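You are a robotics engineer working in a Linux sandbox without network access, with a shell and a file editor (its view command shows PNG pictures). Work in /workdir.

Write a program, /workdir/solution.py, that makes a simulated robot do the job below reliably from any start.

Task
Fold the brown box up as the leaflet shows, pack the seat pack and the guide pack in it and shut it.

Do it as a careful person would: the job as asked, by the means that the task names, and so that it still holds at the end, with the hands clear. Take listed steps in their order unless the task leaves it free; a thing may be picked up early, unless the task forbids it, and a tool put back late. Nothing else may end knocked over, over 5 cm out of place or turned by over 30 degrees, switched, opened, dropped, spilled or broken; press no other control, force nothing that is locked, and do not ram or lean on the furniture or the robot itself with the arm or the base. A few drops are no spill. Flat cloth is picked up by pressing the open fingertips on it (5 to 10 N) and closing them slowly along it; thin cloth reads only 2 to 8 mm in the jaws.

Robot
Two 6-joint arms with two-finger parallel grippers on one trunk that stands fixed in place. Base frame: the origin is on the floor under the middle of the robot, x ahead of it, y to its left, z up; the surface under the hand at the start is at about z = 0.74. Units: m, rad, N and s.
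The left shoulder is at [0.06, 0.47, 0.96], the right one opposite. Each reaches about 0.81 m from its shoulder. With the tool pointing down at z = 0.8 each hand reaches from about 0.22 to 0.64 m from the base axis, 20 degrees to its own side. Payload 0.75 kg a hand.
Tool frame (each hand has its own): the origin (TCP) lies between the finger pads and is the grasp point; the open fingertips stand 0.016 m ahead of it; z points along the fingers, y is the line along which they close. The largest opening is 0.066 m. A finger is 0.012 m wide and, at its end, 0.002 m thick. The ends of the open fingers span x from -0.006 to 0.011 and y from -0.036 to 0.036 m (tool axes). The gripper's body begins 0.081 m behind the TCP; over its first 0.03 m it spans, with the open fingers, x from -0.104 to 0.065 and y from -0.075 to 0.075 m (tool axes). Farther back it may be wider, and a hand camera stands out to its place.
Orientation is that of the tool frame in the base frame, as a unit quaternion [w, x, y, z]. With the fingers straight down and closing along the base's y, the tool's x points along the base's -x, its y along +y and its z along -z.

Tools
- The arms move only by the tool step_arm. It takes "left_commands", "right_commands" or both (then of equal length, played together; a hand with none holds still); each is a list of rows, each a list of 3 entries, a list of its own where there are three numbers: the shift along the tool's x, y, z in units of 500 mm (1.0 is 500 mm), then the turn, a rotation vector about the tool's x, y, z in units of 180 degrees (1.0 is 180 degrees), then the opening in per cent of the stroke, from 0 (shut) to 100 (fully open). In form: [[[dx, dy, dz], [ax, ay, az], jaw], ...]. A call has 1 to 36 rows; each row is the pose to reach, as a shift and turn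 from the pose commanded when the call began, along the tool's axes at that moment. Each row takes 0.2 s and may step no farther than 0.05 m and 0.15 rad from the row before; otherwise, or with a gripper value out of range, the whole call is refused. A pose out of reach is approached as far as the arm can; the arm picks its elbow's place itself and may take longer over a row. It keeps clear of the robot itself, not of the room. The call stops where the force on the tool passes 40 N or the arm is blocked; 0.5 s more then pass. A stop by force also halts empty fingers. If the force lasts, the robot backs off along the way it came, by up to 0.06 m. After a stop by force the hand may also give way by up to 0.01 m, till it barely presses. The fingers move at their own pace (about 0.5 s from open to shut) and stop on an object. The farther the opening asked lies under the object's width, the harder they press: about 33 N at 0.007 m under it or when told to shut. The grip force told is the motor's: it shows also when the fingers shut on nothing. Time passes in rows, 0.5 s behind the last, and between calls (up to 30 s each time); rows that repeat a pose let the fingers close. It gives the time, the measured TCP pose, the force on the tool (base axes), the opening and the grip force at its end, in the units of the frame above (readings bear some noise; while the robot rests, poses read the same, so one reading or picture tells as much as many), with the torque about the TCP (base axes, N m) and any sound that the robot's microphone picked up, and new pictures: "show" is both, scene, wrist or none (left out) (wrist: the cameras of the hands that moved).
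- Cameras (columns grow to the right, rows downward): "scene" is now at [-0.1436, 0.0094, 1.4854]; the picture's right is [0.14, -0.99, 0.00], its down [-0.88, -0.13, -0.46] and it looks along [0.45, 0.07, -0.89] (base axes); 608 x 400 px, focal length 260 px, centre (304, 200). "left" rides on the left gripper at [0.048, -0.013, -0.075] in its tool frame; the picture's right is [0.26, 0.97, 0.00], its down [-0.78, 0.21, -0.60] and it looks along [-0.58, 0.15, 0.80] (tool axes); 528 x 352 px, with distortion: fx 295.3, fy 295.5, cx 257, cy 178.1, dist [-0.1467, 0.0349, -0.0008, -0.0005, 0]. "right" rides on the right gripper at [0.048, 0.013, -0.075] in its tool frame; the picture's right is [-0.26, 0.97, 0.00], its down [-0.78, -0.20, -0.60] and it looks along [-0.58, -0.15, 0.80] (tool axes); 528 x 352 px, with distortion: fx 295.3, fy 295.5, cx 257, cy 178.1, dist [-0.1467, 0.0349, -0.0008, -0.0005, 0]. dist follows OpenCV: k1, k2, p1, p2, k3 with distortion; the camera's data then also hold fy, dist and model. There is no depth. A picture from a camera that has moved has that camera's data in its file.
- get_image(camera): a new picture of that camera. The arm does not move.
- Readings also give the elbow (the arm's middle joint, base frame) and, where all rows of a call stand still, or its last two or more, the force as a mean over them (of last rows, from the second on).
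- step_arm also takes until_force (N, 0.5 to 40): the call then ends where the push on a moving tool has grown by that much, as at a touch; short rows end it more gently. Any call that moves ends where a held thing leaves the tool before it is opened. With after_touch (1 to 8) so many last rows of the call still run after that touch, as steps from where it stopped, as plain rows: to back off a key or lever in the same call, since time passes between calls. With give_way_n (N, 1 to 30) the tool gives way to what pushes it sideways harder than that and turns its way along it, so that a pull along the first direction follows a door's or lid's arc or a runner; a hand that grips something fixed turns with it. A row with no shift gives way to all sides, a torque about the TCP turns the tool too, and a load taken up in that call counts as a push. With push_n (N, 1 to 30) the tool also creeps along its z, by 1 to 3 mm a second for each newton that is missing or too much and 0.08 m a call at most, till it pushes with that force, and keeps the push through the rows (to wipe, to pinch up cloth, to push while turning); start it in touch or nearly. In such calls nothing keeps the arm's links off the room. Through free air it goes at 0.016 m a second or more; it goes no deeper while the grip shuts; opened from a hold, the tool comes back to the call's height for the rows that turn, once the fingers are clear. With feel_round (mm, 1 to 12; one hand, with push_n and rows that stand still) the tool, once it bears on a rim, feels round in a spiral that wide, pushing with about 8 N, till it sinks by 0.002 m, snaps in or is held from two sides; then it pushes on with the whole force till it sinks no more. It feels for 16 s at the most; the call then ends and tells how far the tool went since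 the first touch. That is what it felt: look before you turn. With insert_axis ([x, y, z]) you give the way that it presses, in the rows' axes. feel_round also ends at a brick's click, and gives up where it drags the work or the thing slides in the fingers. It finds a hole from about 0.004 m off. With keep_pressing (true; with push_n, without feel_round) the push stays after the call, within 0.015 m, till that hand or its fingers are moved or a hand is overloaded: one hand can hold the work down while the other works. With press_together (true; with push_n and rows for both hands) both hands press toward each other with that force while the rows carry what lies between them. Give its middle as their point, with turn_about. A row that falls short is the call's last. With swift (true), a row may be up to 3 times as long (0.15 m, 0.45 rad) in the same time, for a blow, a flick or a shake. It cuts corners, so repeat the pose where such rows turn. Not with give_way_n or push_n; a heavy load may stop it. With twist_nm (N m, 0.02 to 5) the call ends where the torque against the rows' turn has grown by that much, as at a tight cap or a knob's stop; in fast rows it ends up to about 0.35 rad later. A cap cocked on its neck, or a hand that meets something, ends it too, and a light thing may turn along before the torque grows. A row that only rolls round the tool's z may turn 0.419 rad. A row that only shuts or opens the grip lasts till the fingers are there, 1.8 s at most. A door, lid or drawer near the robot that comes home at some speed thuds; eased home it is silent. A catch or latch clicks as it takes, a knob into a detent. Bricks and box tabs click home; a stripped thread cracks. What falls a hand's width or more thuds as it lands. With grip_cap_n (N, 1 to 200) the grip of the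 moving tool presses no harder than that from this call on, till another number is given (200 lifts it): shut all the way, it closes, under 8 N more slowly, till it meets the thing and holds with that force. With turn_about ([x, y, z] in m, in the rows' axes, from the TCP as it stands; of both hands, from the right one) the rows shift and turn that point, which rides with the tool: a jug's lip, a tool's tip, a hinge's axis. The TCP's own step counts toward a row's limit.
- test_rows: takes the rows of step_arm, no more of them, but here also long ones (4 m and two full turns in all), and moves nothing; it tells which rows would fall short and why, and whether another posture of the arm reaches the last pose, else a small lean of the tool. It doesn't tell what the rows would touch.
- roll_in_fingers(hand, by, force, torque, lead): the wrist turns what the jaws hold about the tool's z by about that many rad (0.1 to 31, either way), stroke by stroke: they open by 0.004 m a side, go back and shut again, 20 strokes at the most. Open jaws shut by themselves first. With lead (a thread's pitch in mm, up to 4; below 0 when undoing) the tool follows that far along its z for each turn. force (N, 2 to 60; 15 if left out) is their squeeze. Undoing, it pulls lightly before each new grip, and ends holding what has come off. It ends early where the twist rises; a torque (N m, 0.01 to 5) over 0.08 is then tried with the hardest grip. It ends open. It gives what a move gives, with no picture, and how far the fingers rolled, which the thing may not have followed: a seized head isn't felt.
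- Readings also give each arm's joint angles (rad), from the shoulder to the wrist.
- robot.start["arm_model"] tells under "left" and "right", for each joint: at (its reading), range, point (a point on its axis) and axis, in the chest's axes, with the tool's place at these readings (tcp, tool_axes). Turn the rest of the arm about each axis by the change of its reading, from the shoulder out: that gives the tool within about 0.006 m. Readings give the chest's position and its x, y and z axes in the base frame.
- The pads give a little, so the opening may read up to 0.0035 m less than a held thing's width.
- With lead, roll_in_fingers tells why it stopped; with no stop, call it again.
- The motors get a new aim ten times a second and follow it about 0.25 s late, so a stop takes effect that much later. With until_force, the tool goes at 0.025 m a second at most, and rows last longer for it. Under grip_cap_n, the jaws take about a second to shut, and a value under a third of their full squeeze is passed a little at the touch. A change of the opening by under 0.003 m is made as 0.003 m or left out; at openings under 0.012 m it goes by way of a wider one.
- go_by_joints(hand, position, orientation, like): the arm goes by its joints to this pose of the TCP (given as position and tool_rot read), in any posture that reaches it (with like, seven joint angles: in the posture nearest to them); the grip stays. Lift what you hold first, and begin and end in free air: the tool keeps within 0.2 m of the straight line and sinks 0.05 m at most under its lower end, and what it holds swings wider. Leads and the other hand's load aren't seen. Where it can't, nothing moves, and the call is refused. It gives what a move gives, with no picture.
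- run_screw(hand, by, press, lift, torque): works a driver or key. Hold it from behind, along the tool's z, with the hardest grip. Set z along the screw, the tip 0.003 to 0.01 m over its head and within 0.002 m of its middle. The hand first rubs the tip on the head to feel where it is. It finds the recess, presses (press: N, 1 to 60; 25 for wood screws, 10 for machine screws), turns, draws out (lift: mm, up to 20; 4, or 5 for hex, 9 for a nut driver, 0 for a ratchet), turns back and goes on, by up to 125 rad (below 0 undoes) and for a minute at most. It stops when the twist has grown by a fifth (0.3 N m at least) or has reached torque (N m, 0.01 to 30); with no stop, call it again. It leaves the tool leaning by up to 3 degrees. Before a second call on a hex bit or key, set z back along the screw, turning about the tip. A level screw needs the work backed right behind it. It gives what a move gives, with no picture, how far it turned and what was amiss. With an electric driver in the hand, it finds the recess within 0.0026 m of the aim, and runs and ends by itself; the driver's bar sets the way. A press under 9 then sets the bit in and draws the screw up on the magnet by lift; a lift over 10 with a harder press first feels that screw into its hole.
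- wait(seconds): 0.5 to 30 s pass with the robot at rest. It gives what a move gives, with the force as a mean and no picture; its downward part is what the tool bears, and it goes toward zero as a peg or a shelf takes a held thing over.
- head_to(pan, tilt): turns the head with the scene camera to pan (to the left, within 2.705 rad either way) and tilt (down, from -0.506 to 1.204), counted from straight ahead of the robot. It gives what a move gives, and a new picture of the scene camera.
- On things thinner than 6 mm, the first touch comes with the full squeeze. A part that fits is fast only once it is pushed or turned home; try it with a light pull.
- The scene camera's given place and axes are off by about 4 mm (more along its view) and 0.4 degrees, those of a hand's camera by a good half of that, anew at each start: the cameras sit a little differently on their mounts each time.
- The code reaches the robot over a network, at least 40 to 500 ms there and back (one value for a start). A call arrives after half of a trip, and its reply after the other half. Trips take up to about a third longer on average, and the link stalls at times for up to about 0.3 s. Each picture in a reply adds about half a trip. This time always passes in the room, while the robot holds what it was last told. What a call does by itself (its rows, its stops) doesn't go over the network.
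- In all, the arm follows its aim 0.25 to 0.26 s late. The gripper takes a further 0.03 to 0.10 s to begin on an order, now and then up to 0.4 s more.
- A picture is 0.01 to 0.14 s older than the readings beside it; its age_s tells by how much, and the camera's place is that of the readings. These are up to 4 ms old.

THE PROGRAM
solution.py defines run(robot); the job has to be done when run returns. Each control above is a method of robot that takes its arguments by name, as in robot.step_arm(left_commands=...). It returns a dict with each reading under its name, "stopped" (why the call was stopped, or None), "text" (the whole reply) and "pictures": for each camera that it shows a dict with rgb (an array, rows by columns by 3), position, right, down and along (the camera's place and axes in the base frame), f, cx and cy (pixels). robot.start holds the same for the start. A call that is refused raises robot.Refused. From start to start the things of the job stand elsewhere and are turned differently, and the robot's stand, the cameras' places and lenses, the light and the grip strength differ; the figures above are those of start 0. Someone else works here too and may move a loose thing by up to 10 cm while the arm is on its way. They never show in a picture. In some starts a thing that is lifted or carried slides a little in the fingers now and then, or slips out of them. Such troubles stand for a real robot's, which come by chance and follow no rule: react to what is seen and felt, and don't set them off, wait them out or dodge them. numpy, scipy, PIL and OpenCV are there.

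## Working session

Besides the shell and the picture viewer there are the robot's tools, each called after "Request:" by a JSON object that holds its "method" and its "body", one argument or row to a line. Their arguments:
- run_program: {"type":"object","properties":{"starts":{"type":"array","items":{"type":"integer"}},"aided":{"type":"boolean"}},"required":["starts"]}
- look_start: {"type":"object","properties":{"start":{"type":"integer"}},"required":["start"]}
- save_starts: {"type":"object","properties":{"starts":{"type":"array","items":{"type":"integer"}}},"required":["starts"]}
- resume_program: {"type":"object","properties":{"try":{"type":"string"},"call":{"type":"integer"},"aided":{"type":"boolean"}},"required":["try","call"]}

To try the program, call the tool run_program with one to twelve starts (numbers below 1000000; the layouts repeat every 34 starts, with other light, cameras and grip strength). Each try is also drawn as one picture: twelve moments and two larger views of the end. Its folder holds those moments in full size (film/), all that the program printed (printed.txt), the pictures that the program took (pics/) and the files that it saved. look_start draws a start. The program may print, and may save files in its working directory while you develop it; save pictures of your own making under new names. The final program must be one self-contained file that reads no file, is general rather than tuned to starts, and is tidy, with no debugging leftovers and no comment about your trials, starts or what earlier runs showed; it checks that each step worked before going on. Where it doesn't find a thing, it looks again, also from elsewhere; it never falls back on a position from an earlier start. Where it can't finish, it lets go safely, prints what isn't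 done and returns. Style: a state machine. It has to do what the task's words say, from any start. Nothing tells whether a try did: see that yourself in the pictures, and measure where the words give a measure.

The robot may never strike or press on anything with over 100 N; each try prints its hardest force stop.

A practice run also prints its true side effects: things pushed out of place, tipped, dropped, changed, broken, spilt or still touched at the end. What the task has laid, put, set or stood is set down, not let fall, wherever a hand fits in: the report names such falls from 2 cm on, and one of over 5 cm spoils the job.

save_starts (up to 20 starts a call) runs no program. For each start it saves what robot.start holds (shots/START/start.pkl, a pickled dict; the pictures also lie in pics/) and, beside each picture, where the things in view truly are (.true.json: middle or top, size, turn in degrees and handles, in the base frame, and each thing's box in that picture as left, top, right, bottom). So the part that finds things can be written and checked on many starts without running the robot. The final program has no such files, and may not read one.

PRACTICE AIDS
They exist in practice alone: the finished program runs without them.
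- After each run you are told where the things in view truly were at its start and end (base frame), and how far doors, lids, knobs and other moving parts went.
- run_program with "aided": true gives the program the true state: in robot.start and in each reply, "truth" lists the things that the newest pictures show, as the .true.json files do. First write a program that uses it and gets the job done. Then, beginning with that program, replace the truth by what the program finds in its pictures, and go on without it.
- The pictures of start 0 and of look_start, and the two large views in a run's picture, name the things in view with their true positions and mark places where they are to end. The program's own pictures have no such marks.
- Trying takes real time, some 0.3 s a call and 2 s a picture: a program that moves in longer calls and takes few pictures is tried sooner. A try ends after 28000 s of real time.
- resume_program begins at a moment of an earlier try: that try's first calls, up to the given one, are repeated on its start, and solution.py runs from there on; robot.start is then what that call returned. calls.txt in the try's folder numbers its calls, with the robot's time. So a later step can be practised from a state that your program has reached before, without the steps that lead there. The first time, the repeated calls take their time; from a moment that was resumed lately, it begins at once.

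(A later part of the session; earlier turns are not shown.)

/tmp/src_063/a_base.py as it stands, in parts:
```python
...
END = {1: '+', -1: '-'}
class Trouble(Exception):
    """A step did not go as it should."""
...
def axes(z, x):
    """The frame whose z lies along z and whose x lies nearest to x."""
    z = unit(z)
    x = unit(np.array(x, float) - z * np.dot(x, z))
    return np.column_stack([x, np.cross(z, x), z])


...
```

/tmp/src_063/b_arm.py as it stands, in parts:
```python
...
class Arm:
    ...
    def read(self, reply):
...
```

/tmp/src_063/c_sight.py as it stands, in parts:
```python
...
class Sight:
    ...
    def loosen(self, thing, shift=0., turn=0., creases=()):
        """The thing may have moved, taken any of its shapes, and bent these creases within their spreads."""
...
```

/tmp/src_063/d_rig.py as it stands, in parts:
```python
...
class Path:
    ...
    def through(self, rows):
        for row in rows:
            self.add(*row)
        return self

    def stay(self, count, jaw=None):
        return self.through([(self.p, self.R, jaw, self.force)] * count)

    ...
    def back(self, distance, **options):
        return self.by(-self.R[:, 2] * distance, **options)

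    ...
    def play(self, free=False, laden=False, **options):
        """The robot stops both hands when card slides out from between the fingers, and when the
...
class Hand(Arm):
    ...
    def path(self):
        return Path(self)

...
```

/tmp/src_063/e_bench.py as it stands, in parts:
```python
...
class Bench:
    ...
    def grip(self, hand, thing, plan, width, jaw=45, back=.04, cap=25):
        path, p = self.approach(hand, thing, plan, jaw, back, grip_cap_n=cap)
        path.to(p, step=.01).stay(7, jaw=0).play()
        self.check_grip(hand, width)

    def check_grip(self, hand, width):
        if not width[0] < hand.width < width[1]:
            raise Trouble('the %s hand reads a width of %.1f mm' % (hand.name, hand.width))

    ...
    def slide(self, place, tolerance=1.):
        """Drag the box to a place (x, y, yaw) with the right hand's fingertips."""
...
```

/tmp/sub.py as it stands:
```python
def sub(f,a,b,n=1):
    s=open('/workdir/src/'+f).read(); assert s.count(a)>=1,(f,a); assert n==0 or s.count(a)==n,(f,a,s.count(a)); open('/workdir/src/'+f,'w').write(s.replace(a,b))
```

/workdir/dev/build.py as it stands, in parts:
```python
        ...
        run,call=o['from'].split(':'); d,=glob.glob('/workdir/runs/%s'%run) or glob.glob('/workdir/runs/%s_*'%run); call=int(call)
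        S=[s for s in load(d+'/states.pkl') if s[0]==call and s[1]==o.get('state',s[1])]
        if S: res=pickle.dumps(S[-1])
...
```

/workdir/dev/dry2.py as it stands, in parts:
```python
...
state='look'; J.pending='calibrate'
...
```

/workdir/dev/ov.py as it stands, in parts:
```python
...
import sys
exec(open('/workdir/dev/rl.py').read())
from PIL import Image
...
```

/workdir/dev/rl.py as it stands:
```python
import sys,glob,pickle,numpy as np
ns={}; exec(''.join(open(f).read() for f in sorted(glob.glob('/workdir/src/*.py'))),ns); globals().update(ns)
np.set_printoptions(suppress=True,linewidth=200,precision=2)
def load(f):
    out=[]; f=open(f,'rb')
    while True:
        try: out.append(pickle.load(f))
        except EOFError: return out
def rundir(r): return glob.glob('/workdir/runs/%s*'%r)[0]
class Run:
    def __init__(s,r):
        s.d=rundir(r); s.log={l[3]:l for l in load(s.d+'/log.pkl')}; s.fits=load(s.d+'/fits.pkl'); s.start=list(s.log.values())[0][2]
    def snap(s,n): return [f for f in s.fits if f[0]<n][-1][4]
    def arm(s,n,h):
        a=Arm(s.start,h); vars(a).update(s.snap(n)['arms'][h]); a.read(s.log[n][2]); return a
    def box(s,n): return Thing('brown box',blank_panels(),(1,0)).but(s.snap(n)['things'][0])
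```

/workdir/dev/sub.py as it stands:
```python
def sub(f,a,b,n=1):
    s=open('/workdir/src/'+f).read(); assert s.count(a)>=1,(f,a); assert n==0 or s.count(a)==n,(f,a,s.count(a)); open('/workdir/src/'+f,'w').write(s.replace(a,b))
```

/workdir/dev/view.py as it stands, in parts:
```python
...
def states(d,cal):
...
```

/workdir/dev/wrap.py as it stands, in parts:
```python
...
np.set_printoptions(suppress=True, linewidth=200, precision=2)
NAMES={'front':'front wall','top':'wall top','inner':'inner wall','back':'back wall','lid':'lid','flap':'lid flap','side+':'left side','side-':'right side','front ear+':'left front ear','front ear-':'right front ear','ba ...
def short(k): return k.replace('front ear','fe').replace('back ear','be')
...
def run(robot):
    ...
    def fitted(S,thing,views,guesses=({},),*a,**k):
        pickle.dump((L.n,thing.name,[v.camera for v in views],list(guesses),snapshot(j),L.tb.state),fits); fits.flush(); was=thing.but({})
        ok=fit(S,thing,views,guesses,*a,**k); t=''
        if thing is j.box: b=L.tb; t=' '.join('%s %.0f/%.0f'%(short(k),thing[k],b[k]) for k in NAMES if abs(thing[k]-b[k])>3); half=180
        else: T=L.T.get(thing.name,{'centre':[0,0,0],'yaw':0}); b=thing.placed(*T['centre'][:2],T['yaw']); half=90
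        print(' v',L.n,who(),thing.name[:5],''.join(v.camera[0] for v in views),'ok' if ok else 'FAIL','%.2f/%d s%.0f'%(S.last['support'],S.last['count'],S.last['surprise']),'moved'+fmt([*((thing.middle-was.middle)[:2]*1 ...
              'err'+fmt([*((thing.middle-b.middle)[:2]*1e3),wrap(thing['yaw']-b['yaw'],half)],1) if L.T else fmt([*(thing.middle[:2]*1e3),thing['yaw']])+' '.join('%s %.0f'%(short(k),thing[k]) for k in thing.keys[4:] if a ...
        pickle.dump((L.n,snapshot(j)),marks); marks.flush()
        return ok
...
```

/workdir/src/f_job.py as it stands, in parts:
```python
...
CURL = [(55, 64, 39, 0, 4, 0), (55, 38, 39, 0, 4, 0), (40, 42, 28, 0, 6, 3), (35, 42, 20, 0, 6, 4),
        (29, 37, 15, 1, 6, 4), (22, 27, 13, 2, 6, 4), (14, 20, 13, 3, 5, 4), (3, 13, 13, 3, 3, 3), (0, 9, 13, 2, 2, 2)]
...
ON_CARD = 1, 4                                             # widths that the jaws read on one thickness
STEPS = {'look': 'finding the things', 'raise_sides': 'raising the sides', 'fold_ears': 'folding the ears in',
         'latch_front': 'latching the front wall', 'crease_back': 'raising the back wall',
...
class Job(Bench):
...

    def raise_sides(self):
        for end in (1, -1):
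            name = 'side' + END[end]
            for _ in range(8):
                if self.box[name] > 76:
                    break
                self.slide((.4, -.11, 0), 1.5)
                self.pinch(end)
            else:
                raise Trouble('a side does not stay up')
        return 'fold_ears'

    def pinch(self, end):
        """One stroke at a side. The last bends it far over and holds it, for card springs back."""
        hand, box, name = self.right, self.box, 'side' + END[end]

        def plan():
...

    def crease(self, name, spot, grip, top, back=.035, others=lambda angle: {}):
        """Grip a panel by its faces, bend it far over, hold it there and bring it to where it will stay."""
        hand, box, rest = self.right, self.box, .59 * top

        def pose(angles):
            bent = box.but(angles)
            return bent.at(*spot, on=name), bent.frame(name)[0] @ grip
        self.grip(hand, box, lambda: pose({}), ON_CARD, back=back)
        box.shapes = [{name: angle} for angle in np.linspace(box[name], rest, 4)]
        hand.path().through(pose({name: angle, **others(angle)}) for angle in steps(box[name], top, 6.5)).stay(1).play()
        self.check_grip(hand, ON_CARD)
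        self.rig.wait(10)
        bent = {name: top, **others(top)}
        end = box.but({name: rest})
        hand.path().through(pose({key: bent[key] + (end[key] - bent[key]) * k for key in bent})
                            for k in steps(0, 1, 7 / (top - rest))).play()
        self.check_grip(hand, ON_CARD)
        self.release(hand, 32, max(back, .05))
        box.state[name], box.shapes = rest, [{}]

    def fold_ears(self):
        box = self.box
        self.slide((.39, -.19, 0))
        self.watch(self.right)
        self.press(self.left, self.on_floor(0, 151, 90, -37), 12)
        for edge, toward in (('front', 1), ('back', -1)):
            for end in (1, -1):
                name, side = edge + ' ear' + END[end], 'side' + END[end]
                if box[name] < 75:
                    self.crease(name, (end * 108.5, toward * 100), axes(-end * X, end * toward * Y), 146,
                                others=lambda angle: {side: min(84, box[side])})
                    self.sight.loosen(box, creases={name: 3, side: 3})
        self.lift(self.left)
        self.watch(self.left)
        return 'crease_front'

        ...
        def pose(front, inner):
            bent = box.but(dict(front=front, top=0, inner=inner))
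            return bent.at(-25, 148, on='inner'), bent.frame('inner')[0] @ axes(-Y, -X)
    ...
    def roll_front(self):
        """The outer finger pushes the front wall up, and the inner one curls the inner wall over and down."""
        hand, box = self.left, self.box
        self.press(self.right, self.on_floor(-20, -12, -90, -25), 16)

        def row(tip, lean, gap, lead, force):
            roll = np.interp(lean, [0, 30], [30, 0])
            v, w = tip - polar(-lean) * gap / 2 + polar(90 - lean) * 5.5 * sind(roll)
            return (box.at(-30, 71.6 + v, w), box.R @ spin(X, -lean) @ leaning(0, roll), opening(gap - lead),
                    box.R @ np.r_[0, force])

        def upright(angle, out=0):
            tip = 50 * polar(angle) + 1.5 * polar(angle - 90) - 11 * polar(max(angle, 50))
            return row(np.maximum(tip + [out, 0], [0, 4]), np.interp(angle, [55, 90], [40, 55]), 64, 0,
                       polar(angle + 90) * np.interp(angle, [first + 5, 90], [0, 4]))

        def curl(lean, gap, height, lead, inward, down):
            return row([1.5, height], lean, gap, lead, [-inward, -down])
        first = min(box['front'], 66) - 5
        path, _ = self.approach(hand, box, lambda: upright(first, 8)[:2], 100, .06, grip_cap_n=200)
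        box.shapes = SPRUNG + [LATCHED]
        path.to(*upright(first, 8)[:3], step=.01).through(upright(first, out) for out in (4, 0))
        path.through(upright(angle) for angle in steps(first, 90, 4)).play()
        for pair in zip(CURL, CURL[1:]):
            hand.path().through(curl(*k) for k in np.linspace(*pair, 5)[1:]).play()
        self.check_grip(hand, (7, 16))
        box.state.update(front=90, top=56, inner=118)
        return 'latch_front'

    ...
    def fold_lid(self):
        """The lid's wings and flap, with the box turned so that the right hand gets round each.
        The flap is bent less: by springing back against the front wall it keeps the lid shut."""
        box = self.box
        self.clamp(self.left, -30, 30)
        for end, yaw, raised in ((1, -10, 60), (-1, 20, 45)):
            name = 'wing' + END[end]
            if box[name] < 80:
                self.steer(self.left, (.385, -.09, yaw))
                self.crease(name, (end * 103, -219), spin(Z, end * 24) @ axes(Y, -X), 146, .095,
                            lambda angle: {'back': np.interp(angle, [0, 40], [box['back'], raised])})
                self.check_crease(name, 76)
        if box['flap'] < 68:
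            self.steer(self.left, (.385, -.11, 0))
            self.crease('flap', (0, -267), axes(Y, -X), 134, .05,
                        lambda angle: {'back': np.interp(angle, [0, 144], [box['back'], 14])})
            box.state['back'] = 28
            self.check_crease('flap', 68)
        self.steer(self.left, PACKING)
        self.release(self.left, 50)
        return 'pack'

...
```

View /tmp/a.png

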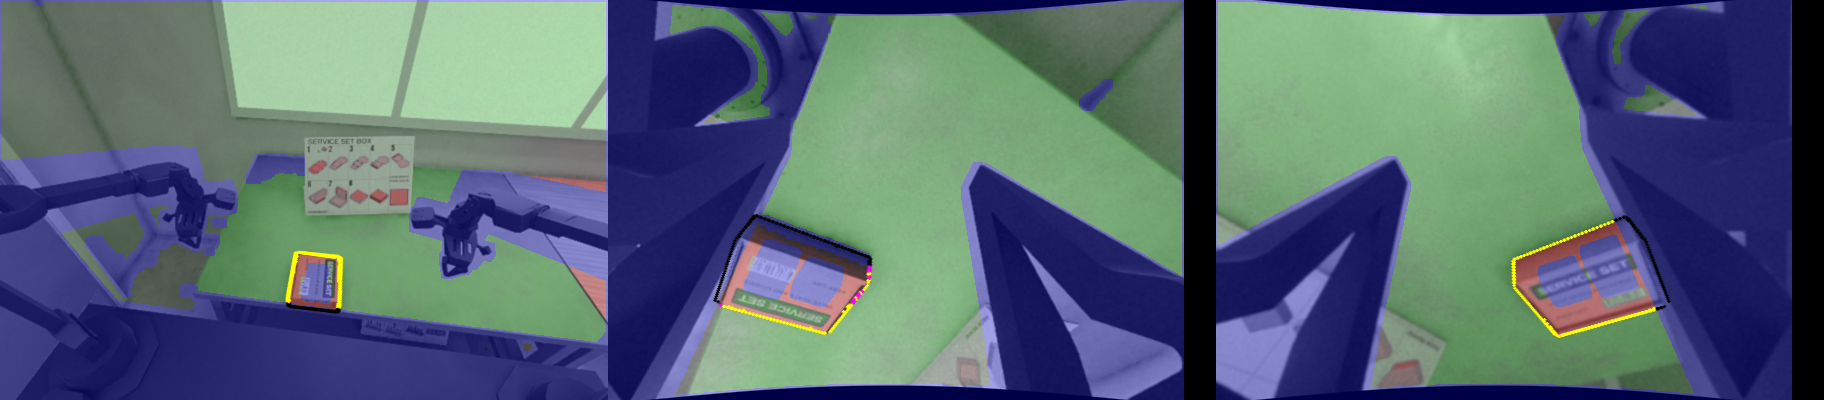

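```bash
cd /workdir && python3 - <<'E'
import sys; sys.path.insert(0,'/workdir/dev')
from rl import *
import os
for d in sorted(glob.glob('/workdir/runs/06[13]_*')+glob.glob('/workdir/runs/055_*')):
    try: S=load(d+'/states.pkl'); F=load(d+'/fits.pkl')
    except Exception as e: continue
    s=[x for x in S if x[1]=='fold_ears']
    if not s: continue
    n=s[0][0]; f=[x for x in F if x[0]>n][0]; est=s[0][2]['things'][0]; tr=f[5]
    print(os.path.basename(d),' '.join('%s %.0f/%.0f'%(k.replace('front ear','fe').replace('back ear','be'),est[k],tr[k]) for k in ('side+','front ear+','back ear+','side-','front ear-','back ear-')))
E
awk '/^## 78 raise/,/^## 194/' runs/063_start6/out.txt | grep -E "^ v|^##|fold_ears|crease" | cut -c1-200 | tail -42
```

```text
055_start0 side+ 84/83 fe+ -2/-1 be+ -1/-1 side- 92/85 fe- 4/-6 be- -6/-6
055_start12 side+ 86/83 fe+ -1/-0 be+ 1/-0 side- 80/80 fe- -1/-1 be- -1/-1
055_start20 side+ 85/85 fe+ -8/-8 be+ -6/-8 side- 84/84 fe- -1/-1 be- -2/-1
055_start6 side+ 87/84 fe+ -7/-7 be+ -4/-7 side- 85/84 fe- -0/-0 be- 1/-0
061_start12 side+ 86/84 fe+ -0/-0 be+ 0/-0 side- 83/86 fe- -6/-9 be- 0/-9
061_start6 side+ 85/83 fe+ -0/-0 be+ 0/-0 side- 93/86 fe- 4/-10 be- -0/-10
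063_start0 side+ 85/84 fe+ -8/-7 be+ -4/-8 side- 90/85 fe- 4/-7 be- -7/-7
063_start10 side+ 87/85 fe+ -8/-8 be+ -6/-8 side- 85/85 fe- 8/-7 be- -4/-7
063_start12 side+ 87/85 fe+ -7/-7 be+ -3/-7 side- 84/84 fe- 0/-0 be- 0/-0
063_start17 side+ 86/85 fe+ -9/-9 be+ -6/-9 side- 92/85 fe- 4/-7 be- -6/-7
063_start20 side+ 86/85 fe+ -8/-8 be+ -7/-8 side- 79/85 fe- -4/-8 be- -6/-8
063_start6 side+ 86/84 fe+ -0/-0 be+ -0/-1 side- 93/86 fe- 4/-9 be- -2/-9
## 78 raise_sides t 125 real 111  
 v 81 press.approach brown sr ok 0.96/273 s0 moved[0 0 -0] err[1.8 2.9 0.4]  |  
 v 85 slide.drag brown s ok 0.99/196 s0 moved[-2 4 4] err[2.8 3.0 0.1]  |  
 v 88 raise_sides.slide brown sr ok 1.00/314 s0 moved[-0 -0 0] err[2.8 2.9 0.4]  |  
 v 91 pinch.approach brown sr ok 0.95/316 s0 moved[0 -0 0] err[3.0 2.8 0.4]  |  
 v 98 raise_sides.pinch brown sr ok 0.99/316 s0 moved[-3 0 -1] err[2.6 2.7 0.4]  |  
 v 101 pinch.approach brown sr ok 0.99/307 s0 moved[0 0 0] err[2.7 2.8 0.4]  |  
 v 109 raise_sides.pinch brown sr ok 0.98/315 s2 moved[-3 -0 -0] err[2.9 2.6 0.2]  |  
 v 112 pinch.approach brown sr ok 0.99/308 s0 moved[-0 0 -0] err[2.8 2.6 0.1]  |  
 v 121 raise_sides.pinch brown sr ok 0.98/309 s4 moved[-2 -0 -0] err[3.2 2.6 0.4]  |  
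 v 124 pinch.approach brown sr ok 0.99/218 s1 moved[0 -0 -0] err[3.4 2.5 0.4]  |  
 v 131 raise_sides.pinch brown sr ok 0.99/195 s0 moved[3 -0 1] err[2.8 2.8 0.2]  |  
 v 134 pinch.approach brown sr ok 1.00/186 s0 moved[0 -0 0] err[3.0 2.8 0.3]  |  
 v 142 raise_sides.pinch brown sr ok 0.99/175 s1 moved[3 1 -0] err[3.2 2.8 0.2]  |  
 v 145 pinch.approach brown sr ok 0.98/176 s0 moved[0 0 -0] err[3.4 2.8 0.2]  |  
 v 154 raise_sides.pinch brown sr ok 0.79/242 s8 moved[1 0 0] err[3.1 2.9 0.4] side- 93/86 fe- 4/-9 be- -2/-9 | be- -9 
## 154 fold_ears t 347 real 317  
 v 157 press.approach brown sr ok 0.95/229 s0 moved[0 -0 0] err[3.3 2.8 0.4] side- 93/86 fe- 4/-9 be- -2/-9 |  
 v 161 slide.drag brown s ok 0.99/137 s0 moved[-0 1 0] err[3.9 3.0 0.3] side- 93/86 fe- 4/-9 be- -2/-9 |  
 v 164 fold_ears.slide brown sr ok 0.95/238 s0 moved[0 -0 0] err[4.2 2.8 0.3] side- 94/86 fe- 4/-9 be- -2/-9 |  
  m 165 fold_ears.watch r[-55.4 -259.2 200.8] e[-2 -1 2] F[0 -0 1] w65.5  
 v 168 press.approach brown sl ok 0.90/243 s2 moved[0 -1 0] err[4.2 2.3 0.2] side- 94/86 fe- 4/-9 be- -2/-9 |  
  m 169 fold_ears.press l[-0.3 152.0 3.2] e[-0 1 -1] F[-1 1 -7] w65.8  
 v 172 grip.approach brown sr ok 0.90/180 s0 moved[-1 0 0] err[3.8 2.0 0.6] side- 94/86 fe- 4/-9 be- -2/-9 |  
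  m 173 crease.grip r[82.7 100.2 23.8] e[-1 0 -3] F[-1 -1 -4] w2.1 side+ 86 
  m 174 fold_ears.crease r[65.9 43.2 27.6] e[-1 1 -1] F[1 -1 0] w2.1 front -2 top 1 side+ 84 fe+ 146 
  m 176 fold_ears.crease r[51.2 71.5 26.9] e[-0 1 -2] F[2 1 -6] w2.1 side+ 86 fe+ 86 
  m 177 crease.release r[55.7 70.5 78.7] e[1 0 -0] F[-2 -3 11] w21.1 side+ 84 
 v 180 grip.approach brown sr ok 0.87/102 s0 moved[-0 1 -0] err[3.6 2.6 0.4] side- 93/86 fe- 4/-9 be- -2/-9 |  
  m 181 crease.grip r[-78.1 106.7 36.4] e[-0 7 10] F[2 2 -16] w1.8 front 7 top -0 side- 102 tilt 7 
  m 182 fold_ears.crease r[-65.2 43.0 29.0] e[1 1 0] F[0 1 -4] w0.0 front 0 side- 86 fe- -4 
fold_ears: the right hand reads a width of 0.0 mm
## 182 recover t 430 real 405  
 v 192 recover.survey brown slr ok 0.81/686 s3 moved[-5 -2 1] err[3.2 2.0 0.4] side- 94/78 fe- 21/-4 be- 2/-9 |  
## 192 look t 460 real 432  
## 194 fold_ears t 466 real 435  
```

```bash
cd /workdir && python3 - <<'E'
exec(open('/workdir/dev/sub.py').read())
sub('f_job.py','''    def raise_sides(self):
        for end in (1, -1):
            name = 'side' + END[end]
            for _ in range(8):
                if self.box[name] > 76:
                    break
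                self.slide((.4, -.11, 0), 1.5)
                self.pinch(end)
            else:
                raise Trouble('a side does not stay up')
        return 'fold_ears'
''','''    def raise_sides(self):
        """A raised side is seen nearly edge on, so its angle is then taken from how card springs back."""
        box = self.box
        for end, sign in END.items():
            for _ in range(8):
                if box['side' + sign] > 76:
                    break
                self.slide((.4, -.11, 0), 1.5)
                self.pinch(end)
            else:
                raise Trouble('a side does not stay up')
            rest = {'side' + sign: 85, 'front ear' + sign: -4, 'back ear' + sign: -4}
            box.state.update(rest)
            self.sight.loosen(box, creases=dict(zip(rest, (1, 3, 3))))
        return 'fold_ears'
''')
sub('f_job.py','''self.grip(hand, box, lambda: pose({}), ON_CARD, back=back)''','''self.grip(hand, box, lambda: pose({}), ON_CARD, jaw, back)''')
sub('f_job.py','''def crease(self, name, spot, grip, top, back=.035, others=lambda angle: {}):''','''def crease(self, name, spot, grip, top, jaw, back, others):''')
sub('f_job.py','''axes(-end * X, end * toward * Y), 146,
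                                others=lambda''','''axes(-end * X, end * toward * Y), 146, 70, .035,
                                lambda''')
sub('f_job.py',"146, .095,","146, 45, .095,")
sub('f_job.py',"134, .05,","134, 45, .05,")
sub('f_job.py',"< 177.5","< 175.5")
sub('f_job.py','''        for pair in zip(CURL, CURL[1:]):
            hand.path().through(curl(*k) for k in np.linspace(*pair, 5)[1:]).play()
        self.check_grip(hand, (7, 16))''','''        hand.path().through(curl(*k) for pair in zip(CURL, CURL[1:]) for k in np.linspace(*pair, 6)[1:]).stay(1).play()
        self.check_grip(hand, (7, 15))''')
E
python3 dev/dry2.py 0 -v 2>&1 | tail -14 | cut -c1-200; python3 dev/build.py
```

```text
0 calibrate 50s l room 0.43 q5 1.01 far 0.556; r room 0.77 q5 0.63 far 0.437; {}
0 clear_table 34s l room 0.28 q5 0.65 far 0.549; {}
0 turn_blank 0s  {}
0 raise_sides 198s r room 0.21 q5 0.56 far 0.566; {}
0 fold_ears 156s l room 0.33 q5 0.54 far 0.502; r room 0.17 q5 0.49 far 0.589; {'r.big/l.rail': (8, 92)}
0 crease_front 42s l room 0.15 q5 0.29 far 0.522; r room 0.43 q5 0.64 far 0.513; {}
0 crease_inner 23s l room 0.20 q5 0.51 far 0.567; {}
0 roll_front 32s l room 0.46 q5 0.46 far 0.479; r room 0.53 q5 0.54 far 0.451; {}
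0 latch_front 57s l room 0.44 q5 0.79 far 0.481; r room 0.21 q5 0.54 far 0.576; {'r.f/l.rail': (11, 140)}
0 crease_back 36s r room 0.25 q5 0.32 far 0.570; {}
0 fold_lid 126s l room 0.17 q5 0.66 far 0.570; r room 0.43 q5 0.50 far 0.503; {}
0 pack 40s l room 0.36 q5 0.65 far 0.534; {}
0 shut 128s l room 0.49 q5 0.62 far 0.533; r room 0.25 q5 0.56 far 0.552; {}
time 928 calls 224 pics 153
built
```

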